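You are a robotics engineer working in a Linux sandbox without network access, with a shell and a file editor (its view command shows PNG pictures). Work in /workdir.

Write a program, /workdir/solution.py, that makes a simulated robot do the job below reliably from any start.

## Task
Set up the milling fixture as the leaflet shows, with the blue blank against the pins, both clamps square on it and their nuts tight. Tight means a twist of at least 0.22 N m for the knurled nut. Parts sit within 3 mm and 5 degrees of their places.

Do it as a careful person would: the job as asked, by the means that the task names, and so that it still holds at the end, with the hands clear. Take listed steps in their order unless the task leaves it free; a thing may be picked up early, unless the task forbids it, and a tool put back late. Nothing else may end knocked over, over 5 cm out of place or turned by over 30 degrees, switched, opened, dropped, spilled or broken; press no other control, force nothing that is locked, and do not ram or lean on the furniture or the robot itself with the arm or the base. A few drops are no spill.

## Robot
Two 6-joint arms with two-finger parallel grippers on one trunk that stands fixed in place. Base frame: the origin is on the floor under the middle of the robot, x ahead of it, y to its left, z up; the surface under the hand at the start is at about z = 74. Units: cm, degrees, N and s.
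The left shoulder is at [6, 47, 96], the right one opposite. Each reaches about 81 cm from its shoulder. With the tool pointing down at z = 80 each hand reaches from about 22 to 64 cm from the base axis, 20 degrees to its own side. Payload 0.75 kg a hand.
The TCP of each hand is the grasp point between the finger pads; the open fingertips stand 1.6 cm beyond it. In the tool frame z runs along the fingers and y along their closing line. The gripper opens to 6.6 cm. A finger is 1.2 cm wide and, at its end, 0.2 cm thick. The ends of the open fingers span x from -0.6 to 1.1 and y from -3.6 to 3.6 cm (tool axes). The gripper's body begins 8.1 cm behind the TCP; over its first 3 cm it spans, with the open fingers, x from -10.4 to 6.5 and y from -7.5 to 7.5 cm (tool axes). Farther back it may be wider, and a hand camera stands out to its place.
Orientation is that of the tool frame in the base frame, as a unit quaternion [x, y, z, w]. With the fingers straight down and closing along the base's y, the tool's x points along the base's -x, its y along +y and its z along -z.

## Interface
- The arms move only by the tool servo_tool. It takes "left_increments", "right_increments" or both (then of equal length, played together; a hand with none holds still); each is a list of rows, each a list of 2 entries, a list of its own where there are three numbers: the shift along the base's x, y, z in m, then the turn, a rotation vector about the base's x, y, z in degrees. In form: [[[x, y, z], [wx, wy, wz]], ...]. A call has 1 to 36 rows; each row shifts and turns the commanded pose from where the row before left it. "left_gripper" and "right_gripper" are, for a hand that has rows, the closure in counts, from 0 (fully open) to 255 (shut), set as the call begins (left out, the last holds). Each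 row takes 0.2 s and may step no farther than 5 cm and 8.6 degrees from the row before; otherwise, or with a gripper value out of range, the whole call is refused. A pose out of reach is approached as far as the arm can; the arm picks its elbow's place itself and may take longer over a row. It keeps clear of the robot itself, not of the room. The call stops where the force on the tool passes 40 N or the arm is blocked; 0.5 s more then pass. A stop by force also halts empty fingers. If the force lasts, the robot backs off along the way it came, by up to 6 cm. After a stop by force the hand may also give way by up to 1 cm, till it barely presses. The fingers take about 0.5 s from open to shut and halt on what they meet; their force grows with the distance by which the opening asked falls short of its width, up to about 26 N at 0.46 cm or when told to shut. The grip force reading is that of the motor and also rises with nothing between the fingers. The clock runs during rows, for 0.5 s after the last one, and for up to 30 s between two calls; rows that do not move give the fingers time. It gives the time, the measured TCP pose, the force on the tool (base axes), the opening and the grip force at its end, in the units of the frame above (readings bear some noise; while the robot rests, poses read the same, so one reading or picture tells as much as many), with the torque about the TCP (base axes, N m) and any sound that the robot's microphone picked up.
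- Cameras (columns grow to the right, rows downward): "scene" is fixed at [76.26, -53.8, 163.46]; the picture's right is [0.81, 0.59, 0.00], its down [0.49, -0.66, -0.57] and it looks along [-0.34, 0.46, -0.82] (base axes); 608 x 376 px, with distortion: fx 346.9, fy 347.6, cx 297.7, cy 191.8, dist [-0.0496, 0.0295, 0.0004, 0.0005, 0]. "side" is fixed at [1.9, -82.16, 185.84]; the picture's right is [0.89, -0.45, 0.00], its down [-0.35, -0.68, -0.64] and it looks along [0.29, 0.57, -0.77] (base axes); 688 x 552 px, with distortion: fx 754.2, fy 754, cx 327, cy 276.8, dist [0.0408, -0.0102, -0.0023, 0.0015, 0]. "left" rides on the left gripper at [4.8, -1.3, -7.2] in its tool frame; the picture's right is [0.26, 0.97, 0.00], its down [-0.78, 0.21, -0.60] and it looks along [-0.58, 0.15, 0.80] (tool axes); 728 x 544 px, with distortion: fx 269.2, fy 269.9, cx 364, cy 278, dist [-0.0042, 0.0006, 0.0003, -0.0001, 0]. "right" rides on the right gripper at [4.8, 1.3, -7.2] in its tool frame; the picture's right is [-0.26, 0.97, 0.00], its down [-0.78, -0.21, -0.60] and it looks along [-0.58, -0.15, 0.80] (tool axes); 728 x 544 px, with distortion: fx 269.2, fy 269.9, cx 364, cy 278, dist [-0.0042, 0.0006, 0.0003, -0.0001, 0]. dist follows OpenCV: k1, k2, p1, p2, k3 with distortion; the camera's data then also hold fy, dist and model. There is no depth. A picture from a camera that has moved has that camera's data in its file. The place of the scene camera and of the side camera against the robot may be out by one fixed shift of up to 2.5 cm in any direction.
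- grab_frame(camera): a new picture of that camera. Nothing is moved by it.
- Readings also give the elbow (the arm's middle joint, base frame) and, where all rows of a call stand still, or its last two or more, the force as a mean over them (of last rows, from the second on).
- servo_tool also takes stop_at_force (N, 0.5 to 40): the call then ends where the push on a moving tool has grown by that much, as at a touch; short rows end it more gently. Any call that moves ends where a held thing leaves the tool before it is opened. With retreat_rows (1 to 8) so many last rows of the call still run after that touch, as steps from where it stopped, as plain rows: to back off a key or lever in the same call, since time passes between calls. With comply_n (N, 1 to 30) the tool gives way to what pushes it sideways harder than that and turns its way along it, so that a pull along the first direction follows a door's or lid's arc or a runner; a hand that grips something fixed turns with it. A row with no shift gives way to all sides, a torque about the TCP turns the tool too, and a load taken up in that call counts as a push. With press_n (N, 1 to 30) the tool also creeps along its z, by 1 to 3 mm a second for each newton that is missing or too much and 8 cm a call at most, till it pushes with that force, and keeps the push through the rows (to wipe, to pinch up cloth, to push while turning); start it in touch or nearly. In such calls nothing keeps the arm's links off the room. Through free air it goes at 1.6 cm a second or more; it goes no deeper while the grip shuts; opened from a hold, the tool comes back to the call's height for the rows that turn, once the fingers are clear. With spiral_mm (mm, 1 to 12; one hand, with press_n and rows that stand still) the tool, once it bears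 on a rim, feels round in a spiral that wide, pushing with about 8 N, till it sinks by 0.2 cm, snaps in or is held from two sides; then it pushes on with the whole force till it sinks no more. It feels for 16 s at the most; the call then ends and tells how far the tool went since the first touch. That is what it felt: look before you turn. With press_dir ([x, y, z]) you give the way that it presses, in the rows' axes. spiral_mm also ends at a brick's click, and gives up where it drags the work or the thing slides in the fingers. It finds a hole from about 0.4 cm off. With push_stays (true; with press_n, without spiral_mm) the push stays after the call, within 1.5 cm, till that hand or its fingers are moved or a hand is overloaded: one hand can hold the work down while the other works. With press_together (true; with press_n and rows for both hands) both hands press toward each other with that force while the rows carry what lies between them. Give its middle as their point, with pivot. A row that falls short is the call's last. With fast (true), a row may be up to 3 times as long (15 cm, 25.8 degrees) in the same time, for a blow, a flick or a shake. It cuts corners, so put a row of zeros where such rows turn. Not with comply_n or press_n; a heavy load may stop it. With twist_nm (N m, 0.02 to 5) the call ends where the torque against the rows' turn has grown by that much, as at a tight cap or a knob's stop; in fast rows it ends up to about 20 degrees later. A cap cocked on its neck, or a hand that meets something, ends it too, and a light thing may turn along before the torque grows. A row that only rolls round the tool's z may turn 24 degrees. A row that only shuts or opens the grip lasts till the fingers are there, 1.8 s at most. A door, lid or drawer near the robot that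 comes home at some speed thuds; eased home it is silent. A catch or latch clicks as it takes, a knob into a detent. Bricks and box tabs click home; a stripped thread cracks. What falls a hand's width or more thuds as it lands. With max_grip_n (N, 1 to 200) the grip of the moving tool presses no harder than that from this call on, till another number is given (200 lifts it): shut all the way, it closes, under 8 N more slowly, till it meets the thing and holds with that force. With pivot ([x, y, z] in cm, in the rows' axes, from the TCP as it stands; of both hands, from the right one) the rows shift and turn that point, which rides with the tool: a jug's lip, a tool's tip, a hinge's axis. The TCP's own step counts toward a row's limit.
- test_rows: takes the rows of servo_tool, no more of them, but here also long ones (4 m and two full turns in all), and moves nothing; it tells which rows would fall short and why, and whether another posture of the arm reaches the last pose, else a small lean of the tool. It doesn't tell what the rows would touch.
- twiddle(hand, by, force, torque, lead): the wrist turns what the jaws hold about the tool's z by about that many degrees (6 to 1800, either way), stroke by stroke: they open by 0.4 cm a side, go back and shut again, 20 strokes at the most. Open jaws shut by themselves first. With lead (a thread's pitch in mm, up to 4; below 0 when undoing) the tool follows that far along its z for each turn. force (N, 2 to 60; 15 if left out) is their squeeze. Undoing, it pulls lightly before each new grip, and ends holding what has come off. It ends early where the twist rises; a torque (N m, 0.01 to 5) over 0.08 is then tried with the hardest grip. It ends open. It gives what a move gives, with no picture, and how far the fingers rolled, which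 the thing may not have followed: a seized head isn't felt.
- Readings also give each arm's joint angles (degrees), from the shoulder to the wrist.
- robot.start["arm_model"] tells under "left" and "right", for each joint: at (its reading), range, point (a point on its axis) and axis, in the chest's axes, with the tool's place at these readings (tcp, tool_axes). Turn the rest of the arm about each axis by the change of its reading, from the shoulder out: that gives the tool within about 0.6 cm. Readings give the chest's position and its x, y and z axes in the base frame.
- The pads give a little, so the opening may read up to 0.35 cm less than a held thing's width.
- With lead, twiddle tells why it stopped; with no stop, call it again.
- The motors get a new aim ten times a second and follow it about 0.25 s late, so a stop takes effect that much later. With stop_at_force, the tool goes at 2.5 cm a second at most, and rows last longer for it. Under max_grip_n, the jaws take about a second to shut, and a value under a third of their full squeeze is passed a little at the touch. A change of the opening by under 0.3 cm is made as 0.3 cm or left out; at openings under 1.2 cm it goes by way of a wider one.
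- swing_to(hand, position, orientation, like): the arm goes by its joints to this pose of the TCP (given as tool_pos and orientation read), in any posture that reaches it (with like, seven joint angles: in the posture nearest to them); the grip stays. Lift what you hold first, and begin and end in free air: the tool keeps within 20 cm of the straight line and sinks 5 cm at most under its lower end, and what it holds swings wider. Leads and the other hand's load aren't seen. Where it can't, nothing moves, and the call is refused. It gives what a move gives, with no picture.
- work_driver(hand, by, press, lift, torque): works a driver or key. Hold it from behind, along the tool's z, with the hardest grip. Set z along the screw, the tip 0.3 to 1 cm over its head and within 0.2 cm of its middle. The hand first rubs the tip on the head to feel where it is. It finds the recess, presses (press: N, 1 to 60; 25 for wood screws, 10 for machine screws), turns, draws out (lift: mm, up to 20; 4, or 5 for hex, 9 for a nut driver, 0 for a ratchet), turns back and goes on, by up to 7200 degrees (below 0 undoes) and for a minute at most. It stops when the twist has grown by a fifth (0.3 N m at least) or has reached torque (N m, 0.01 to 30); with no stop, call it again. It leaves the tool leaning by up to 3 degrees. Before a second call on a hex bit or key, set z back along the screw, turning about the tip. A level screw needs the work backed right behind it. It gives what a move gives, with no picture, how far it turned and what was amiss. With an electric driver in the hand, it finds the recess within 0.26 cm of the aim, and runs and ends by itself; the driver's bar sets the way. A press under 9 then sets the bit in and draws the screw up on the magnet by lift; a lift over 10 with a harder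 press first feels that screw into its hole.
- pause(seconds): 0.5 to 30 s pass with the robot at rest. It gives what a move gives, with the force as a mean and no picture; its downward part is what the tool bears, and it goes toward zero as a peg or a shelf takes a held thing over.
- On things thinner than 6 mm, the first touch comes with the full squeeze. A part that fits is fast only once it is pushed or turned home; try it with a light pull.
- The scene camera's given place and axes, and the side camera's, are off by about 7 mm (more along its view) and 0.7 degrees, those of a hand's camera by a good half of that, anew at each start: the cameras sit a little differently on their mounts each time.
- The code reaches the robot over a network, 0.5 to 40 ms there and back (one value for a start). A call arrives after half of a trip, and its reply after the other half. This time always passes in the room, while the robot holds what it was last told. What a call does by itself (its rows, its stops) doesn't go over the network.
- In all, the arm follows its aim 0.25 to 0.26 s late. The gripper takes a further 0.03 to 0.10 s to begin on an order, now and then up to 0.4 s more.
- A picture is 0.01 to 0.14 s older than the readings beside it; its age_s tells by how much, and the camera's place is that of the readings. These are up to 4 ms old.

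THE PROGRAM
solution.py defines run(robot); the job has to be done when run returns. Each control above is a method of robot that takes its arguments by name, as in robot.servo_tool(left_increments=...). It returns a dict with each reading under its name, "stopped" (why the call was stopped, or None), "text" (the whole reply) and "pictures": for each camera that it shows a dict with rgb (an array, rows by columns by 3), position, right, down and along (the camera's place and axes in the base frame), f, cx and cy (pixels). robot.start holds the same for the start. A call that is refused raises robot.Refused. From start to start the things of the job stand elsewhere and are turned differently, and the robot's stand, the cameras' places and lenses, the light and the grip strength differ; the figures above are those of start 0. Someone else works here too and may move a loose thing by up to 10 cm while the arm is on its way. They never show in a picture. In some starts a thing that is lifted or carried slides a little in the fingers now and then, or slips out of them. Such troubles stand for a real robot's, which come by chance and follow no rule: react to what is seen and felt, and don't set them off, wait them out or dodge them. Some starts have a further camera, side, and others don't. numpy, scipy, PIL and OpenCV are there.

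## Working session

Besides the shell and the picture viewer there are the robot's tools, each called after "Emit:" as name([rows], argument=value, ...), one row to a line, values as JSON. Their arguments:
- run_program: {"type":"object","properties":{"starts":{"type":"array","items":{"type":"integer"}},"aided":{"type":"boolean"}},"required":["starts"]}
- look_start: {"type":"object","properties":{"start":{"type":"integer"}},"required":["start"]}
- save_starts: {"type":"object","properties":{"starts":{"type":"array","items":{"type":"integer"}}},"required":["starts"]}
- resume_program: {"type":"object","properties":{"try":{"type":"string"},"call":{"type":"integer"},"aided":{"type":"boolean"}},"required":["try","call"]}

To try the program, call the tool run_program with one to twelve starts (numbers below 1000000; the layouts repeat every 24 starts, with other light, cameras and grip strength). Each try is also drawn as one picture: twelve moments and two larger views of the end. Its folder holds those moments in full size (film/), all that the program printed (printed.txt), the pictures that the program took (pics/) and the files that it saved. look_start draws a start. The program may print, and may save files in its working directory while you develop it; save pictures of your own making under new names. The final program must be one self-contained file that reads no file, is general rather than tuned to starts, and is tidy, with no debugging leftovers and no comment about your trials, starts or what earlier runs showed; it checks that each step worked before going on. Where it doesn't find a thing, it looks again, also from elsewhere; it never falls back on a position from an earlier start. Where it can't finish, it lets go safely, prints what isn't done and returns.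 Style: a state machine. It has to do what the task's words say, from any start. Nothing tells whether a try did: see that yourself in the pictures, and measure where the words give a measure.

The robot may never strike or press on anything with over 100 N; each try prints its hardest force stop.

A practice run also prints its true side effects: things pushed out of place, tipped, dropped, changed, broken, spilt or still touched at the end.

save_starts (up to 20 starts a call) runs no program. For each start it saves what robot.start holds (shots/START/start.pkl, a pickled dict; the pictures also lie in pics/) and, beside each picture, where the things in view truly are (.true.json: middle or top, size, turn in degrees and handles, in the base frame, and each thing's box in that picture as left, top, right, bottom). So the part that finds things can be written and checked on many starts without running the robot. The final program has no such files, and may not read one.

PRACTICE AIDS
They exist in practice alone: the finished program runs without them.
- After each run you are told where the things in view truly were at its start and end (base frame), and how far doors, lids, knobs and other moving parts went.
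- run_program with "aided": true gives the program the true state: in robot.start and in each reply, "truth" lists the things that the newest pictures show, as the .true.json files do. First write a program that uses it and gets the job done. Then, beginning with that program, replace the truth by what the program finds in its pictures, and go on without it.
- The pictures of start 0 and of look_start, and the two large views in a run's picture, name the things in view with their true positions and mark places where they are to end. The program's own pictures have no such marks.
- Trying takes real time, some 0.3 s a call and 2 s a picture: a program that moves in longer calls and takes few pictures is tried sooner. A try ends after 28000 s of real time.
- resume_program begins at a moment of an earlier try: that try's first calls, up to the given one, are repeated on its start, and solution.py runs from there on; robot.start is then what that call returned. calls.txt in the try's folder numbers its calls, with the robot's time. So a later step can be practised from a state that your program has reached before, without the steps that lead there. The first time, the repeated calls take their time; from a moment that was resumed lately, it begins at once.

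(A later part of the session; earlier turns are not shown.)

```bash
cd /workdir; cat src/00_head.py src/10_arm.py
```

```text
"""Sets up the milling fixture: rest buttons, locating pins, heel posts, blank, clamps, washers, nuts.

Lengths are in cm and angles in radians; poses are 4 x 4 matrices in the base frame.
"""
import collections
import enum
import functools
import itertools
import time
from dataclasses import dataclass

import cv2
import numpy as np
from scipy.optimize import least_squares
from scipy.spatial import ConvexHull

cv2.setNumThreads(1)
DEG = np.pi / 180
UP = np.array([0.0, 0.0, 1.0])


class Trouble(Exception):
    """A step did not work as expected."""


# ---------------------------------------------------------------- geometry

def rot(vector):
    return cv2.Rodrigues(np.asarray(vector, float))[0]


def rotvec(matrix):
    return cv2.Rodrigues(np.ascontiguousarray(matrix[:3, :3]))[0].ravel()


def rot_y(angle):
    c, s = np.cos(angle), np.sin(angle)
    return np.array([[c, 0, s], [0, 1, 0], [-s, 0, c]])


def rot_z(angle):
    c, s = np.cos(angle), np.sin(angle)
    return np.array([[c, -s, 0], [s, c, 0], [0, 0, 1]])


def frame(position=(0, 0, 0), rotation=np.eye(3)):
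    pose = np.eye(4)
    pose[:3, :3], pose[:3, 3] = rotation, position
    return pose


def inverse(pose):
    return frame(-pose[:3, :3].T @ pose[:3, 3], pose[:3, :3].T)


def carry(pose, points):
    return np.asarray(points, float) @ pose[:3, :3].T + pose[:3, 3]


def shifted(pose, shift):
    return frame(pose[:3, 3] + shift, pose[:3, :3])


def twist(start, end):
    """The shift and the turn that lead from one pose to another."""
    return np.r_[end[:3, 3] - start[:3, 3], rotvec(end[:3, :3] @ start[:3, :3].T)]


def twisted(pose, step):
    return frame(pose[:3, 3] + step[:3], rot(step[3:]) @ pose[:3, :3])


def tool_frame(position, heading, lean):
    """Fingers down, closing level and across the heading, tips leaning out along the heading."""
    return frame(position, rot_z(heading) @ rot_y(np.pi - lean))


def heading_of(tool):
    return np.arctan2(-tool[0, 1], tool[1, 1])


def from_axes(position, axes):
    u, _, v = np.linalg.svd(np.array(axes, float).T)
    return frame(position, u @ v)


def from_quaternion(position, quaternion):
    *axis, w = quaternion
    size = np.linalg.norm(axis)
    return frame(position, rot(np.array(axis) / max(size, 1e-9) * 2 * np.arctan2(size, w)))


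def to_quaternion(pose):
    vector = rotvec(pose)
    angle = np.linalg.norm(vector)
    return [*(vector / max(angle, 1e-9) * np.sin(angle / 2)), np.cos(angle / 2)]


def wrap(angle, period=2 * np.pi):
    return (angle + period / 2) % period - period / 2


def unit(vector):
    return vector / np.maximum(np.linalg.norm(vector, axis=-1, keepdims=True), 1e-9)


# ---------------------------------------------------------------- arms

UPPER_ARM, FOREARM, HAND = np.array([5.957, 0, 30.007]), 30.0, 19.98
ELBOW_STRAIGHT = np.arctan2(UPPER_ARM[0], UPPER_ARM[2])
JOINT_LOW = np.array([-170, -95, 30, -120, 12, -165]) * DEG
JOINT_HIGH = np.array([170, 66, 165, 120, 120, 165]) * DEG
FULL_OPENING, FINGERTIP = 6.6, np.array([0.38, 0, 1.3])


def chain(shoulder, q):
    """The tool's pose, and a point on and the direction of each joint's axis."""
    base = rot_z(q[0])
    upper = base @ rot_y(q[1])
    fore = upper @ rot_y(q[2])
    rolled = fore @ rot_z(q[3])
    tool = rolled @ rot_y(q[4]) @ rot_z(q[5])
    elbow = shoulder + upper @ UPPER_ARM
    wrist = elbow + fore[:, 2] * FOREARM
    points = np.array([shoulder, shoulder, elbow, wrist, wrist, wrist])
    axes = np.array([UP, base[:, 1], base[:, 1], fore[:, 2], rolled[:, 1], tool[:, 2]])
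    return frame(wrist + tool[:, 2] * HAND, tool), points, axes


def jacobian(shoulder, q):
    tool, points, axes = chain(shoulder, q)
    return np.vstack([np.cross(axes, tool[:3, 3] - points).T, axes.T])


def joints_at(shoulder, pose):
    """The elbow-up joint angles for a tool pose, or None where it is out of reach."""
    wrist = pose[:3, 3] - pose[:3, 2] * HAND - shoulder
    upper = np.linalg.norm(UPPER_ARM)
    cos = (wrist @ wrist - upper ** 2 - FOREARM ** 2) / (2 * upper * FOREARM)
    if abs(cos) > 1:
        return None
    bend, swing = np.arccos(cos), np.arctan2(wrist[1], wrist[0])
    lift = np.arctan2(np.hypot(*wrist[:2]), wrist[2]) - np.arctan2(FOREARM * np.sin(bend), upper + FOREARM * cos)
    m = (rot_z(swing) @ rot_y(lift + bend)).T @ pose[:3, :3]
    return np.array([swing, lift - ELBOW_STRAIGHT, bend + ELBOW_STRAIGHT, np.arctan2(m[1, 2], m[0, 2]),
                     np.arccos(np.clip(m[2, 2], -1, 1)), np.arctan2(m[2, 1], -m[2, 0])])


class Arm:
    """One arm, steered by its joints. It learns how far each soft joint stays behind its command."""

    def __init__(self, link, side):
        self.link, self.side = link, side
        start = link.reading
        model, picture = start["arm_model"][side], start["pictures"][side]
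        chest = np.array(start["chest position"])
        self.shoulder = np.round(chest + model["point"][1], 1)
        tool = from_axes(chest + model["tcp"], model["tool_axes"])
        tool[:3, 3] = start[side + "_tool_pos"]
        self.nominal_mount = inverse(tool) @ camera_pose(picture)
        self.mount = self.nominal_mount.copy()
        self.offsets, self.footing, self.trim = np.zeros(6), np.eye(4), np.zeros(3)
        self.wood = None
        self.aim = tool
        self.in_step = False
        self.load = 0.0
        self.failed = []
        # Per joint, the lag by its own weight, by friction, by friction under weight, and per kg carried.
        self.lag = np.array([[0, 0.3, 0, 0], [-1.28, 0.18, 0.58, -0.9], [-0.6, 0.3, 0.15, -1.0],
                             [-0.9, 0.15, 0, -2], [-0.6, 0.1, 0, -2], [0, 0.3, 0, 0]]) * DEG
        self.lag_doubt = np.array([np.diag(np.square([0.12, 0.07, 0.07, 0.5]) * DEG ** 2)] * 6)
        self.q = None
        self.update()

    # ----- readings

    def update(self):
        """Merge the rounded readings into one set of joint angles."""
        reading, side = self.link.reading, self.side
        mirror = -1 if side == "left" else 1
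        read = np.array(reading[side + "_joint angles"])[[0, 1, 3, 4, 5, 6]] * [mirror, 1, 1, mirror, 1, mirror] * DEG
        tool = from_quaternion(reading[side + "_tool_pos"], reading[side + "_orientation"])
        weight = 1 / np.r_[[0.008] * 3, [0.04 * DEG] * 3]
        design = np.vstack([jacobian(self.shoulder, read) * weight[:, None], np.eye(6) / (0.03 * DEG)])
        miss = np.r_[twist(chain(self.shoulder, read)[0], tool) * weight, np.zeros(6)]
        self.q = read + np.linalg.lstsq(design, miss, rcond=None)[0]
        self.width = reading[side + "_width"]
        self.torque = reading[side + "_ft_torque"][2]

    def pose_at(self, q):
        return shifted(self.footing @ chain(self.shoulder, q + self.offsets)[0], self.trim)

    @property
    def pose(self):
        return self.pose_at(self.q)

    def solve(self, pose, slack=0.0):
        """The joint readings that put the tool truly at a pose, or None."""
        q = joints_at(self.shoulder, inverse(self.footing) @ shifted(pose, -self.trim))
        if q is None:
            return None
        q = q - self.offsets
        return q if np.all((q > JOINT_LOW - slack) & (q < JOINT_HIGH + slack)) else None

    def need(self, pose, slack=6 * DEG):
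        q = self.solve(pose, slack)
        if q is None:
            raise Trouble(f"a pose is out of the {self.side} arm's reach")
        return q

    def bearing(self, position):
        return np.arctan2(position[1] - self.shoulder[1], position[0] - self.shoulder[0])

    # ----- the lag of the joints

    def levers(self, q, sense):
        tool, points, axes = chain(self.shoulder, q)
        masses = np.array([points[2], points[3], tool[:3, 3] - 11 * tool[:3, 2], tool[:3, 3]])
        lever = -np.cross(axes[None], masses[:, None] - points[None])[..., 2]
        lever[0, 2:] = lever[1, 3:] = 0
        own = np.array([0.9, 0.6, 1.0, 0]) @ lever / [1, 100, 55, 12, 12, 12]
        carried = self.load * lever[3] / [1, 55, 35, 20, 20, 20]
        return np.stack([own, sense, sense * np.abs(own + 0.7 * carried), carried], axis=1)

    def lag_at(self, q, sense):
        return (self.levers(q, sense) * self.lag).sum(axis=1)

    def learn_lag(self, sense, slid):
        seen = joints_at(self.shoulder, self.aim) - self.q
        for j, x in enumerate(self.levers(self.q, sense)):
            if slid[j]:
                spread = self.lag_doubt[j] @ x
                gain = spread / (x @ spread + (0.25 * DEG) ** 2)
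                self.lag[j] += gain * np.clip(seen[j] - x @ self.lag[j], -0.8 * DEG, 0.8 * DEG)
                self.lag_doubt[j] -= np.outer(gain, spread)

    # ----- commands

    def send(self, commands, rest=0, **options):
        """Play commanded joint angles as rows."""
        rows = []
        for q in commands:
            pose = chain(self.shoulder, q)[0]
            step = twist(self.aim, pose)
            count = int(max(np.linalg.norm(step[:3]) / 4.9, np.linalg.norm(step[3:]) / (8.5 * DEG))) + 1
            rows += [[list(step[:3] / count / 100), list(step[3:] / count / DEG)]] * count
            self.aim = pose
        rows += [[[0, 0, 0], [0, 0, 0]]] * rest
        for first in range(0, len(rows), 36):
            reply = self.link.call("servo_tool", **{self.side + "_increments": rows[first:first + 36]}, **options)
            reason = reply["stopped"] or next((text for name, text in reply.items() if "out of reach" in name), None)
            if reason:
                self.in_step = False
                raise Stopped(reason)

    def get_in_step(self):
        """Give the arm an absolute command, so that the commanded pose is known again."""
        self.aim = chain(self.shoulder, self.q + self.lag_at(self.q, np.zeros(6)))[0]
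        self.link.call("swing_to", hand=self.side, position=list(self.aim[:3, 3]), orientation=to_quaternion(self.aim),
                       like=list(self.link.reading[self.side + "_joint angles"]))
        self.in_step = True

    def follow(self, path, free=True, **options):
        """Go through joint readings, one a row, each commanded ahead by the lag."""
        if not self.in_step:
            self.get_in_step()
        start, commands, last, sense = self.q, [], self.q, np.zeros(6)
        for q in path:
            moves = np.abs(q - last) > 0.06 * DEG
            sense, last = np.where(moves, np.sign(q - last), sense), np.where(moves, q, last)
            commands.append(q + self.lag_at(q, sense))
        self.send(commands, **options)
        if free:
            self.learn_lag(sense, (self.q - start) * sense > 0.5 * DEG)

    def way(self, start, pose, pace, straight):
        """Joint readings, one a row, that lead from others to a pose: straight for the tool, or even in the joints."""
        first, goal = self.pose_at(start), self.need(pose)
        step = twist(first, pose)
        turn = max(np.linalg.norm(step[3:]), np.abs(goal - start).max())
        rows = max(np.linalg.norm(step[:3]) / pace, turn / (min(pace, 4) * 2 * DEG))
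        count = int(rows) + (2 if rows > 0.6 else 1) + (rows > 3)
        speeds = np.minimum(np.minimum(np.arange(1, count + 1) * 0.55, np.arange(count, 0, -1) * 0.35), 1)
        fractions = np.cumsum(speeds) / speeds.sum()
        if straight:
            return [self.need(twisted(first, step * fraction), 15 * DEG) for fraction in fractions]
        return [start + (goal - start) * fraction for fraction in fractions]

    def swing(self, pose, pace=4.0, **options):
        self.follow(self.way(self.q, pose, pace, False), **options)

    def line(self, pose, pace=1.5, **options):
        self.follow(self.way(self.q, pose, pace, True), **options)

    def raised(self, pose, height, back=0.0):
        """A pose lifted to a height, and drawn toward the shoulder by at least so much or until it is in reach."""
        inward = unit((self.shoulder - pose[:3, 3]) * [1, 1, 0])
        for more in np.arange(0, 12, 0.5):
            result = shifted(pose, max(0, height - pose[2, 3]) * UP + (back + more) * inward)
            if self.solve(result, 3 * DEG) is not None:
                return result
        return shifted(pose, max(0, height - pose[2, 3]) * UP)

    def settle(self, pose, within, tries=2):
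        """Aim anew until the fingertips are within so much of their place along each base axis."""
        for _ in range(tries):
            if np.all(np.abs(carry(pose, FINGERTIP) - carry(self.pose, FINGERTIP)) < within):
                break
            self.follow([self.need(pose)], free=False)

    def opened(self, opening):
        """The option that sets the fingers as a call begins."""
        return {self.side + "_gripper": round(float(np.clip(255 * (1 - opening / FULL_OPENING), 0, 255)))}

    def grip(self, opening):
        self.send([], rest=1, **self.opened(opening))

    def press(self, force, stroke=None, **options):
        """Let the robot push the tool down, then on along a stroke; the commanded pose is then no longer known."""
        rows = [[[0, 0, 0], [0, 0, 0]]] * 2
        if stroke is not None:
            count = int(np.linalg.norm(stroke) / 0.6) + 1
            rows = rows * 3 + [[list(stroke / count / 100), [0, 0, 0]]] * count
        self.in_step = False
        self.link.call("servo_tool", **{self.side + "_increments": rows}, press_n=force, press_dir=[0, 0, -1], **options)

    # ----- the hand's camera

    def adjust(self, errors):
        """Take on the errors of the joints' readings, of the camera's mount and of the shoulder's place."""
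        self.offsets, self.mount = errors[:6], twisted(self.nominal_mount, errors[6:12])
        self.footing = moved(np.eye(4), np.r_[errors[12:], 0], self.shoulder)

    def true_camera(self, nominal):
        return self.pose_at(joints_at(self.shoulder, nominal @ inverse(self.nominal_mount))) @ self.mount

    def look(self):
        time.sleep(0.25)
        view = View(self.link.picture(self.side))
        view.arm, view.opening = self, self.width
        return self.place(view)

    def place(self, view):
        """Give a picture the pose that the best known errors imply."""
        view.pose = self.true_camera(view.nominal)
        view.tool = view.pose @ inverse(self.mount)
        view.fingers = fingers_at(view.tool, view.opening)
        return view


class Stopped(Trouble):
    """A move ended early."""


class Link:
    """Passes calls to the robot and keeps both arms' readings fresh."""

    def __init__(self, robot):
        self.robot, self.reading = robot, robot.start
        self.arms = {side: Arm(self, side) for side in ("left", "right")}

    def call(self, name, **arguments):
        try:
            self.reading = getattr(self.robot, name)(**arguments)
        except self.robot.Refused as refusal:
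            raise Trouble(f"{name} was refused: {refusal}") from refusal
        for arm in self.arms.values():
            arm.update()
        return self.reading

    def picture(self, camera):
        return self.robot.grab_frame(camera=camera)["pictures"][camera]
```

```bash
cd /workdir; cat src/20_plate.py src/30_shapes.py
```

```text
# ---------------------------------------------------------------- pictures

def camera_pose(picture):
    return from_axes(picture["position"], [picture["right"], picture["down"], picture["along"]])


class View:
    """A picture, its lens and the best known pose of its camera."""

    def __init__(self, picture):
        self.rgb = np.asarray(picture["rgb"], np.uint8)
        self.nominal = self.pose = camera_pose(picture)
        self.focal = np.array([picture["f"], picture.get("fy", picture["f"])], float)
        self.centre = np.array([picture["cx"], picture["cy"]], float)
        self.lens = np.array(picture.get("dist", np.zeros(5)), float)
        self.arm = self.tool = self.opening = self.field = self.colours = None
        self.fingers = []

    @property
    def eye(self):
        return self.pose[:3, 3]

    def project(self, points, pose=None):
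        pose = self.pose if pose is None else pose
        local = (np.asarray(points, float) - pose[:3, 3]) @ pose[:3, :3]
        depth = np.maximum(local[..., 2], 1e-3)
        x, y = local[..., 0] / depth, local[..., 1] / depth
        k1, k2, p1, p2, _ = self.lens
        r = np.minimum(x * x + y * y, 4)
        swell = 1 + k1 * r + k2 * r * r
        bent = [x * swell + 2 * p1 * x * y + p2 * (r + 2 * x * x), y * swell + p1 * (r + 2 * y * y) + 2 * p2 * x * y]
        return np.stack(bent, axis=-1) * self.focal + self.centre

    def rays(self, pixels):
        matrix = np.array([[self.focal[0], 0, self.centre[0]], [0, self.focal[1], self.centre[1]], [0, 0, 1]])
        flat = cv2.undistortPoints(np.asarray(pixels, float).reshape(-1, 1, 2), matrix, self.lens).reshape(-1, 2)
        return unit(np.c_[flat, np.ones(len(flat))] @ self.pose[:3, :3].T)

    def on_level(self, pixels, height):
        rays = self.rays(pixels)
        return self.eye + rays * ((height - self.eye[2]) / np.minimum(rays[:, 2], -1e-3))[:, None]

    def sample(self, image, points, outside=np.nan):
        return sample(image, self.project(points), outside)


def sample(image, pixels, outside=np.nan):
    """Interpolated values of an image at pixels of any shape."""
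    flat = np.clip(pixels, -9, 9999).astype(np.float32).reshape(-1, 2)
    count, columns = len(flat), 1024
    flat = np.vstack([flat, np.zeros((-count % columns, 2), np.float32)]).reshape(-1, columns, 2)
    values = cv2.remap(image, flat, None, cv2.INTER_LINEAR, borderValue=(outside,) * 4)
    return values.reshape((-1,) + image.shape[2:])[:count].reshape(pixels.shape[:-1] + image.shape[2:])


def level_grid(centre, half_x, half_y, per_cm):
    x, y = np.meshgrid(np.arange(-half_x, half_x, 1 / per_cm), np.arange(-half_y, half_y, 1 / per_cm), indexing="ij")
    return np.stack([x, y, np.zeros_like(x)], axis=-1) + centre


def disc(radius, half):
    steps = np.arange(-half, half + 1)
    return np.clip(radius + 0.5 - np.hypot(*np.meshgrid(steps, steps)), 0, 1).astype(np.float32)


# ---------------------------------------------------------------- the plate

PLATE_HEIGHT, PLATE_HALF = 2.4, np.array([8.0, 12.0])
HOLE_RADIUS = 0.44
HOLES = np.array([[2 * row - 5, 8 - 2 * column, 0] for row in range(6) for column in range(9)], float)
BUTTON_HOLES, PIN_HOLES, POST_HOLES, STUD_HOLES = (20, 13, 24), (9, 1, 7), (47, 51), (29, 33)
RINGS = np.full(len(HOLES), "-")
RINGS[list(BUTTON_HOLES)], RINGS[list(PIN_HOLES)], RINGS[list(POST_HOLES)] = "y", "w", "r"


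def dark_spots(view, centre):
    """Hole-like spots on the level of the plate, each with the colour of the ring round it."""
    per_cm = 12
    grid = level_grid(centre, 22, 28, per_cm)
    image = view.sample(view.rgb.astype(np.float32), grid, 0)
    light = image.max(axis=2)
    inner, ring = disc(0.33 * per_cm, 12), disc(0.8 * per_cm, 12) - disc(0.58 * per_cm, 12)
    around = cv2.erode(cv2.blur(light, (3, 3)), (ring > 0.5).astype(np.uint8))
    contrast = cv2.GaussianBlur((around - cv2.filter2D(light, -1, inner / inner.sum())) / (around + 15), (0, 0), 1.2)
    peaks = (contrast == cv2.dilate(contrast, np.ones((11, 11)))) & (contrast > 0.15)
    colours = cv2.filter2D(image, -1, ring / ring.sum())[peaks] + 1
    if len(colours) < 10:
        return grid[:0, 0], RINGS[:0]
    red, green, blue = (colours / np.median(colours, axis=0)).T
    white = np.minimum(np.minimum(red, green), blue) > 1.2
    return grid[peaks], np.select([red > 1.35 * green, green > 1.35 * blue, white], ["r", "y", "w"], "-")


def match_holes(view, centre):
    """Recognise the plate's pattern with no more than a rough camera pose: hole numbers and their pixels."""
    spots, colours = dark_spots(view, centre)
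    seen, pattern = spots[:, 0] + 1j * spots[:, 1], HOLES[:, 0] + 1j * HOLES[:, 1]
    flat = np.c_[np.ones(len(HOLES)), HOLES[:, :2]]
    curved = np.c_[flat, HOLES[:, :2] ** 2, HOLES[:, 0] * HOLES[:, 1]]
    pairs = [(i, j) for i in np.flatnonzero(np.isin(colours, ["r", "y"])) for j in np.flatnonzero(RINGS == colours[i])]
    best, match = 24, None
    for (i, j), (k, m) in itertools.combinations(pairs, 2):
        scale = (seen[i] - seen[k]) / (pattern[j] - pattern[m]) if j != m else 0
        if not 0.75 < abs(scale) < 1.3:
            continue
        expected = seen[i] + scale * (pattern - pattern[j])
        for _ in range(4):
            distance = np.abs(expected[:, None] - seen)
            nearest, close = distance.argmin(axis=1), distance.min(axis=1) < 0.5
            if close.sum() < 6:
                break
            design = flat if close.sum() < 14 else curved
            expected = design @ np.linalg.lstsq(design[close], seen[nearest[close]], rcond=1e-4)[0]
        agree = RINGS == colours[nearest]
        score = close.sum() + 3 * (close & agree & (RINGS != "-")).sum() - 3 * (close & ~agree).sum()
        if score > best:
            best, match = score, (np.flatnonzero(close), view.project(spots[nearest[close]]))
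    return match


def measure_holes(view, plate, camera):
    """Hole numbers and exact pixels, near where a camera pose expects them."""
    per_cm, half, reach = 16, 10, 7
    offsets = level_grid(np.zeros(3), (half + reach + 0.5) / per_cm, (half + reach + 0.5) / per_cm, per_cm)
    offsets[..., :2] += 0.5 / per_cm
    pixels = view.project(carry(plate, HOLES[:, None, None] + offsets), camera)
    patches = sample(view.rgb.max(axis=2).astype(np.float32), pixels)
    template, mask = -disc(HOLE_RADIUS * per_cm, half), disc(0.62 * per_cm, half)
    numbers, places = [], []
    for number, patch in enumerate(patches):
        if np.isnan(patch).any() or number in STUD_HOLES:
            continue
        fit = np.nan_to_num(cv2.matchTemplate(patch, template, cv2.TM_CCOEFF_NORMED, mask=mask), posinf=0)
        i, j = np.unravel_index(fit.argmax(), fit.shape)
        if fit[i, j] > 0.8 and 0 < min(i, j) and max(i, j) < 2 * reach:
            peak = [(a - c) / (2 * (a - 2 * b + c) - 1e-9) for a, b, c in (fit[i - 1:i + 2, j], fit[i, j - 1:j + 2])]
            numbers.append(number)
            places.append(HOLES[number] + np.array([i - reach + peak[0], j - reach + peak[1], 0]) / per_cm)
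    return np.array(numbers, int), view.project(carry(plate, np.reshape(places, (-1, 3))), camera)


def resect(view, points, pixels, camera, doubt=(3, 0.2)):
    """The camera pose that shows points at pixels, its covariance, and each point's miss in pixels."""
    prior = 0.15 / np.repeat(doubt, 3)

    def misses(step):
        return np.r_[(view.project(points, twisted(camera, step)) - pixels).ravel(), step * prior]

    fit = least_squares(misses, np.zeros(6), loss="cauchy", f_scale=0.4, x_scale=np.repeat([1, 0.05], 3))
    covariance = np.linalg.inv(fit.jac.T @ fit.jac + np.diag(prior ** 2) * 1e-3) * 0.2 ** 2
    return twisted(camera, fit.x), covariance, np.linalg.norm(fit.fun[:-6].reshape(-1, 2), axis=1)


def sight_plate(view, plate, camera, least=10, doubt=(3, 0.2)):
    """The camera's pose and covariance from the holes in its picture, or None."""
    for _ in range(2):
        numbers, pixels = measure_holes(view, plate, camera)
        if len(numbers) < least:
            return None
        camera, covariance, miss = resect(view, carry(plate, HOLES[numbers]), pixels, camera, doubt)
    return (camera, covariance) if (miss < 0.5).sum() >= least else None


class Survey:
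    """Finds the plate, and by it each arm's joint offsets and camera mount."""

    DOUBT = np.r_[np.array([1.2, 0.3, 0.3, 3, 3, 3]) * DEG, [0.4] * 3, [0.4 * DEG] * 3, [0.5] * 3, [0.3 * DEG] * 2]

    def __init__(self, arms, bench):
        self.arms, self.bench = list(arms), bench
        self.plate = None
        self.sightings = []
        self.values = np.zeros(4 + len(self.DOUBT) * len(self.arms))

    def count(self, arm):
        return sum(sighting[0] is arm for sighting in self.sightings)

    def add(self, view):
        """Use a hand camera's picture if it shows the plate."""
        camera, plate = view.pose, self.plate
        if self.count(view.arm) < 4:
            guess = np.r_[view.on_level(view.centre * [1, 0.6], self.bench)[0, :2], self.bench + PLATE_HEIGHT]
            match = match_holes(view, guess if plate is None else plate[:3, 3])
            if match is None:
                return False
            if plate is None:
                plate = self.place_plate(HOLES[match[0]], view.on_level(match[1], guess[2]))
            camera = resect(view, carry(plate, HOLES[match[0]]), match[1], camera)[0]
        found = sight_plate(view, plate, camera)
        if found is None:
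            return False
        if self.plate is None:
            self.plate = plate
            self.values[:4] = *plate[:3, 3], rotvec(plate)[2]
        noise = np.diag(np.r_[[0.015] * 3, [0.04 * DEG] * 3] ** 2)
        whiten = np.linalg.cholesky(np.linalg.inv(found[1] + noise)).T
        self.sightings.append((view.arm, view.nominal, inverse(plate) @ found[0], whiten))
        return True

    @staticmethod
    def place_plate(holes, places):
        a, b = holes - holes.mean(axis=0), places - places.mean(axis=0)
        turn = rot_z(np.arctan2(np.cross(a, b)[:, 2].sum(), (a * b).sum()))
        return frame(places.mean(axis=0) - turn @ holes.mean(axis=0), turn)

    def adopt(self, values):
        self.values, self.plate = values, frame(values[:3], rot_z(values[3]))
        for arm, errors in zip(self.arms, values[4:].reshape(len(self.arms), -1)):
            arm.adjust(errors)

    def solve(self):
        """Fit everything to all sightings; gives the typical miss, in units of its expected size."""
        doubt = np.tile(self.DOUBT, len(self.arms))

        def misses(values):
            self.adopt(values.copy())
            rows = [whiten @ twist(arm.true_camera(nominal), self.plate @ seen)
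                    for arm, nominal, seen, whiten in self.sightings]
            return np.r_[np.ravel(rows), values[4:] / doubt, (values[2] - self.bench - PLATE_HEIGHT) / 0.5]

        fit = least_squares(misses, self.values, loss="soft_l1", f_scale=2, x_scale=np.r_[1, 1, 1, 0.02, doubt],
                            ftol=1e-4, max_nfev=30)
        self.adopt(fit.x)
        return np.sqrt(np.mean(fit.fun[:6 * len(self.sightings)] ** 2))

# ---------------------------------------------------------------- shapes

def circle(radius, height, count=24):
    angles = (np.arange(count) + 0.5) * 2 * np.pi / count
    return np.c_[radius * np.cos(angles), radius * np.sin(angles), np.full(count, height)]


def box(xs, ys, zs):
    return np.array(list(itertools.product(xs, ys, zs)), float)


def rectangle(xs, ys, height):
    return box(xs, ys, [height])[[0, 1, 3, 2]]


def between(start, end, spacing):
    count = max(1, round(np.linalg.norm(np.subtract(end, start)) / spacing))
    return start + np.subtract(end, start) * ((np.arange(count) + 0.5) / count)[:, None]


class Shape:
    """A body made of convex solids, with the edges by which a camera knows it."""

    def __init__(self, spacing=0.2):
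        self.spacing = spacing
        self.solids, self.barrels = [], []
        self.corners, self.points, self.tangents = np.zeros((3, 0, 3))

    def solid(self, corners):
        self.solids.append(np.unique(ConvexHull(corners).equations.round(3), axis=0))
        self.corners = np.vstack([self.corners, corners])
        self.middle = (self.corners.min(axis=0) + self.corners.max(axis=0)) / 2
        self.radius = np.linalg.norm(self.corners - self.middle, axis=1).max()
        return self

    def edges(self, starts, ends):
        for start, end in zip(starts, ends):
            points = between(start, end, self.spacing)
            self.points = np.vstack([self.points, points])
            self.tangents = np.vstack([self.tangents, np.tile(unit(end - start), (len(points), 1))])
        return self

    def loop(self, corners):
        return self.edges(corners, np.roll(corners, -1, axis=0))

    def rim(self, radius, height):
        return self.loop(circle(radius, height, max(16, round(2 * np.pi * radius / self.spacing))))

    def barrel(self, radius, bottom, top):
        self.barrels.append((radius, between([0, 0, bottom], [0, 0, top], self.spacing)))
        return self.solid(np.vstack([circle(radius, bottom, 16), circle(radius, top, 16)]))

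    def cap(self, radius, top, bevel):
        """The chamfered end of a barrel."""
        self.solid(np.vstack([circle(radius, top - bevel, 16), circle(radius - bevel, top, 16)]))
        return self.rim(radius - bevel, top)

    def prism(self, near, far):
        return self.solid(np.vstack([near, far])).loop(near).loop(far).edges(near, far)

    def block(self, xs, ys, zs):
        return self.prism(rectangle(xs, ys, zs[0]), rectangle(xs, ys, zs[1]))

    def skin(self):
        """Points on the body that anything running into it would meet."""
        sides = [axis[::2] + offset for radius, axis in self.barrels for offset in circle(radius, 0, 8)]
        return np.vstack([self.points[::2], *sides])

    def distance(self, points):
        """How far points in the shape's frame lie outside it, at the least."""
        return np.min([(points @ planes[:, :3].T + planes[:, 3]).max(axis=-1) for planes in self.solids], axis=0)

    def hides(self, points, eye, margin):
        """Which points lie behind the shape, grown by a margin; all in the shape's frame."""
        hidden = np.zeros(len(points), bool)
        for planes in self.solids:
            gap = points @ planes[:, :3].T + planes[:, 3] - margin
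            slope = (eye - points) @ planes[:, :3].T
            cross = -gap / np.where(slope == 0, 1e-9, slope)
            enter = np.where(slope < 0, cross, 0).max(axis=1).clip(min=0)
            hidden |= enter < np.where(slope >= 0, cross, 1).min(axis=1).clip(max=1)
        return hidden

    def outline(self, eye):
        """Points and directions of the edges and silhouettes seen from an eye; all in the shape's frame."""
        points, tangents = [self.points], [self.tangents]
        for radius, axis in self.barrels:
            turn = np.arccos(min(1, radius / max(np.hypot(*eye[:2]), 1e-6)))
            for angle in np.arctan2(eye[1], eye[0]) + np.array([turn, -turn]):
                points.append(axis + radius * np.array([np.cos(angle), np.sin(angle), 0]))
                tangents.append(np.tile(UP, (len(axis), 1)))
        points, tangents = np.vstack(points), np.vstack(tangents)
        seen = ~self.hides(points, eye, -0.015) & (np.abs((unit(eye - points) * tangents).sum(axis=1)) < 0.97)
        return points[seen], tangents[seen]


SHANK, HEAD_RADIUS, SHANK_RADIUS = 1.4, 0.7, 0.39


def peg_shape(length, bevel):
    tip, neck = 0.12, SHANK + 0.04
    shape = Shape(0.16).barrel(SHANK_RADIUS, tip, neck).barrel(HEAD_RADIUS, neck, length - bevel)
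    return shape.rim(SHANK_RADIUS, tip).rim(HEAD_RADIUS, neck).cap(HEAD_RADIUS, length, bevel)


def clamp_shape():
    """A strap clamp, its slot on the z axis and its nose toward -x."""
    side = np.array([[-2.8, 0, 0], [5.2, 0, 0], [5.2, 0, 1.2], [-1.5, 0, 1.2], [-2.8, 0, 0.5]])
    slot = circle(0.475, 1.2, 16)
    slot[:, 0] += 0.25 * np.sign(slot[:, 0])
    return Shape(0.25).prism(side - [0, 1.2, 0], side + [0, 1.2, 0]).loop(slot)


def finger_shape(side):
    """A finger, its pad in the plane y = 0."""
    shape = Shape(0.5)
    sections = [rectangle(xs, side * np.array(ys), z) for xs, ys, z in (
        ((-0.2, 0.95), (0, 0.2), 1.6), ((-2.2, 2.15), (0.5, 2.5), -4.0), ((-2.6, 3.3), (0.6, 2.9), -5.2),
        ((-2.0, 3.0), (0.7, 2.9), -7.3))]
    for near, far in zip(sections, sections[1:]):
        shape.prism(near, far)
    return shape


def plate_shape():
    shape = Shape(0.5).block((-8, 8), (-12, 12), (-PLATE_HEIGHT, 0))
    for corner in box((-6.7, 6.7), (-10.7, 10.7), [0]):
        shape.prism(corner + circle(0.7, 0, 8), corner + circle(0.7, 0.7, 8))
    return shape


def board_shape():
    shape = Shape(0.5).block((-6, 6), (-2.5, 2.5), (0, 0.8))
    for x in (-3, 3):
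        shape.solid(np.vstack([circle(0.8, 0.8, 8), circle(0.8, 1.7, 8)]) + [x, 0, 0])
    return shape


def leaflet_shape():
    """A sheet that leans back from its foot on the y axis, with the base under it."""
    sheet = np.array([[0, -21, 0.3], [0, 21, 0.3], [14.1, 21, 26.7], [14.1, -21, 26.7]])
    shape = Shape(0.8).solid(np.vstack([sheet, rectangle((0, 19.5), (-21, 21), 0)])).loop(sheet)
    shape.skin = np.vstack([between(a, b, 2) for a, b in zip(between(*sheet[:2], 2), between(*sheet[:1:-1], 2))])
    return shape


def palm_shape():
    """The gripper behind its fingers: rail, camera, bracket and motor."""
    shape = Shape().solid(box((-3, 3.5), (-7.5, 7.5), (-11, -7.3))).solid(box((3.5, 6.8), (-3, 3), (-11, -6.3)))
    return shape.solid(box((-10.4, 0), (-3, 3), (-15, -9))).solid(box((-4.5, 5), (-4.5, 4.5), (-24, -11)))


SHAPES = {
    "button": peg_shape(2.6, 0.06),
    "pin": peg_shape(3.6, 0.2),
    "post": peg_shape(3.8, 0.06),
    "blank": Shape(0.4).block((-1.9, 1.9), (-7.5, 7.5), (0, 1.2)),
    "clamp": clamp_shape(),
    "washer": Shape().barrel(1.1, 0, 0.4).rim(1.1, 0.38).rim(1.1, 0.02).rim(0.44, 0.38),
    "nut": Shape(0.25).barrel(0.9, 0, 0.58).barrel(1.51, 0.58, 1.64).cap(1.51, 1.7, 0.06).rim(1.51, 0.58).rim(0.48, 1.7),
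    "stud": Shape().barrel(0.39, 0, 4.85).rim(0.39, 4.85),
    "stand": Shape(0.7).block((-7, 7), (-7.5, 7.5), (0, 2.2)),
    "board": board_shape(),
    "plate": plate_shape(),
    "leaflet": leaflet_shape(),
}
FINGERS, PALM = {side: finger_shape(side) for side in (1, -1)}, palm_shape()


def fingers_at(tool, opening):
    return [(FINGERS[side], tool @ frame([0, side * opening / 2, 0])) for side in FINGERS]


# ---------------------------------------------------------------- fitting shapes to pictures

def edge_field(view):
    """Per pixel, how clear an edge runs through it, as a vector at twice the angle of the edge's normal."""
    if view.field is None:
        tone = np.log(cv2.GaussianBlur(view.rgb.astype(np.float32), (0, 0), 0.8) + 25)
        tone += 4 * (tone - tone.mean(axis=2, keepdims=True))
        dx, dy = cv2.Sobel(tone, -1, 1, 0, scale=1 / 8), cv2.Sobel(tone, -1, 0, 1, scale=1 / 8)
        doubled = np.stack([(dx * dx - dy * dy).mean(axis=2), 2 * (dx * dy).mean(axis=2)], axis=-1)
        size = np.linalg.norm(doubled, axis=2) + 1e-9
        ridge = np.maximum(np.sqrt(size) - 0.9 * cv2.GaussianBlur(np.sqrt(size), (0, 0), 2.0), 0)
        view.field = doubled * (ridge / (ridge + 0.008) / size)[..., None]
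    return view.field


def in_sight(view, points, bodies):
    """Which points are in the picture and hidden neither by the hand's fingers nor by the given bodies."""
    pixels = view.project(points)
    seen = np.all((pixels > 4) & (pixels < np.array(view.rgb.shape[1::-1]) - 5), axis=1)
    seen &= (points - view.eye) @ view.pose[:3, 2] > 2
    way = unit(points.mean(axis=0) - view.eye)
    spread = np.linalg.norm(points - points.mean(axis=0), axis=1).max()
    for shape, pose in [*view.fingers, *bodies]:
        if np.linalg.norm(np.cross(carry(pose, shape.middle) - view.eye, way)) < shape.radius + spread:
            back = inverse(pose)
            seen &= ~shape.hides(carry(back, points + 0.15 * unit(view.eye - points)), carry(back, view.eye), 0.04)
    return seen


class Trace:
    """A shape's outline in a picture, and how it moves when the shape does."""

    def __init__(self, view, shape, pose, bodies=()):
        self.view = view
        points, tangents = shape.outline(carry(inverse(pose), view.eye))
        points, tangents = carry(pose, points), tangents @ pose[:3, :3].T
        seen = in_sight(view, points, bodies)
        self.points, self.share = points[seen], seen.mean()
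        self.pixels = view.project(self.points)
        self.along = unit(view.project(self.points + 0.01 * tangents[seen]) - self.pixels)
        self.normals = self.along[:, ::-1] * [1, -1]

    def motion(self, freedoms, pivot):
        """Pixels moved per unit of each freedom: freedom by point by axis."""
        moved = self.points + 0.01 * (freedoms[:, None, :3] + np.cross(freedoms[:, None, 3:], self.points - pivot))
        return (self.view.project(moved) - self.pixels) / 0.01

    def support(self, pixels):
        """How well edges in the picture bear out each point, from -1 to 1."""
        x, y = self.normals.T
        return (sample(edge_field(self.view), pixels, 0) * np.stack([x * x - y * y, 2 * x * y], axis=1)).sum(axis=-1)

    def steps(self, offsets):
        """The change of colour across the outline, at offsets along its normals."""
        across = np.r_[offsets - 0.6, offsets + 0.6][:, None, None] * self.normals[:, None, None]
        along = np.array([-1.0, 0, 1.0])[:, None] * self.along[:, None, None]
        colours = sample(self.view.rgb.astype(np.float32), self.pixels[:, None, None] + across + along, 0).mean(axis=2)
        step = np.linalg.norm(colours[:, :len(offsets)] - colours[:, len(offsets):], axis=-1)
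        return step / (step.max(axis=1, keepdims=True) + 0.06 * (colours.mean(axis=(1, 2))[:, None] + 25))


def traces_of(shape, pose, views, bodies):
    return [trace for trace in (Trace(view, shape, pose, bodies) for view in views) if len(trace.points) >= 8]


def support_of(traces):
    return np.concatenate([trace.support(trace.pixels) for trace in traces]).mean() if traces else 0.0


def moved(pose, step, pivot):
    return frame(pivot + step[:3], rot(step[3:])) @ shifted(pose, -pivot)


def search(shape, pose, views, freedoms, bodies=(), pivot=None):
    """The best supported pose within one unit of each freedom (a row of shift and turn)."""
    pivot = carry(pose, shape.middle) if pivot is None else pivot
    traces = traces_of(shape, pose, views, bodies)
    if not traces:
        return pose
    motions = [trace.motion(freedoms, pivot) for trace in traces]
    counts = np.max([np.linalg.norm(motion, axis=2).mean(axis=1) for motion in motions], axis=0) / 1.2
    counts = np.ceil(counts / max(1, (np.prod(2 * counts + 1) / 4000) ** (1 / len(counts)))).astype(int)
    grid = np.array(list(itertools.product(*[np.linspace(-1, 1, 2 * count + 1) for count in counts])))
    total = sum(trace.support(trace.pixels + np.tensordot(grid, motion, 1)).sum(axis=1)
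                for trace, motion in zip(traces, motions))
    total = total / sum(len(trace.points) for trace in traces) - 0.02 * (grid ** 2).sum(axis=1)
    return moved(pose, grid[total.argmax()] @ freedoms, pivot)


def refine(shape, pose, views, freedoms, bodies=(), pivot=None):
    """Fit a pose that is right to about two pixels; gives it with its support."""
    pivot = carry(pose, shape.middle) if pivot is None else pivot
    offsets, total = np.arange(-3.5, 3.6, 0.5), np.zeros(len(freedoms))
    for width in (1.5, 1.0):
        traces = traces_of(shape, pose, views, bodies)
        if not traces:
            return pose, 0.0
        design = np.vstack([(trace.motion(freedoms, pivot) * trace.normals).sum(axis=2).T for trace in traces])
        steps = np.vstack([trace.steps(offsets) for trace in traces]) ** 3
        change = np.zeros(len(freedoms))
        for _ in range(10):
            weights = steps * np.exp(-0.5 * ((offsets - (design @ change)[:, None]) / width) ** 2)
            mass = weights.sum(axis=1) + 1e-9
            weighted = design.T * mass / (mass + 0.5)
            change = np.linalg.solve(weighted @ design + 8 * np.eye(len(change)),
                                     weighted @ (weights @ offsets / mass) - 8 * total)
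        pose, total = moved(pose, change @ freedoms, pivot), total + change
    return pose, support_of(traces_of(shape, pose, views, bodies))


def fit_shape(shape, pose, views, coarse, fine, bodies, pivot=None):
    """Search within coarse freedoms and refine within fine ones; a long shape is also tried along its length."""
    def fit_from(start):
        for span in (1, 0.35):
            start = search(shape, start, views, coarse * span, bodies, pivot)
        return refine(shape, start, views, fine, bodies, pivot)

    best, sizes = fit_from(pose), np.ptp(shape.corners, axis=0)
    if sizes.max() > 3 * np.median(sizes):
        along = np.r_[3.5 * best[0][:3, sizes.argmax()], 0, 0, 0]
        other = fit_from(search(shape, best[0], views, along[None], bodies))
        best = other if other[1] > best[1] + 0.03 else best
    return best


def level_freedoms(shift, turn=0.0, rise=0.0):
    sizes = np.array([shift, shift, rise, 0, 0, turn])
    return np.diag(sizes)[sizes > 0]
```

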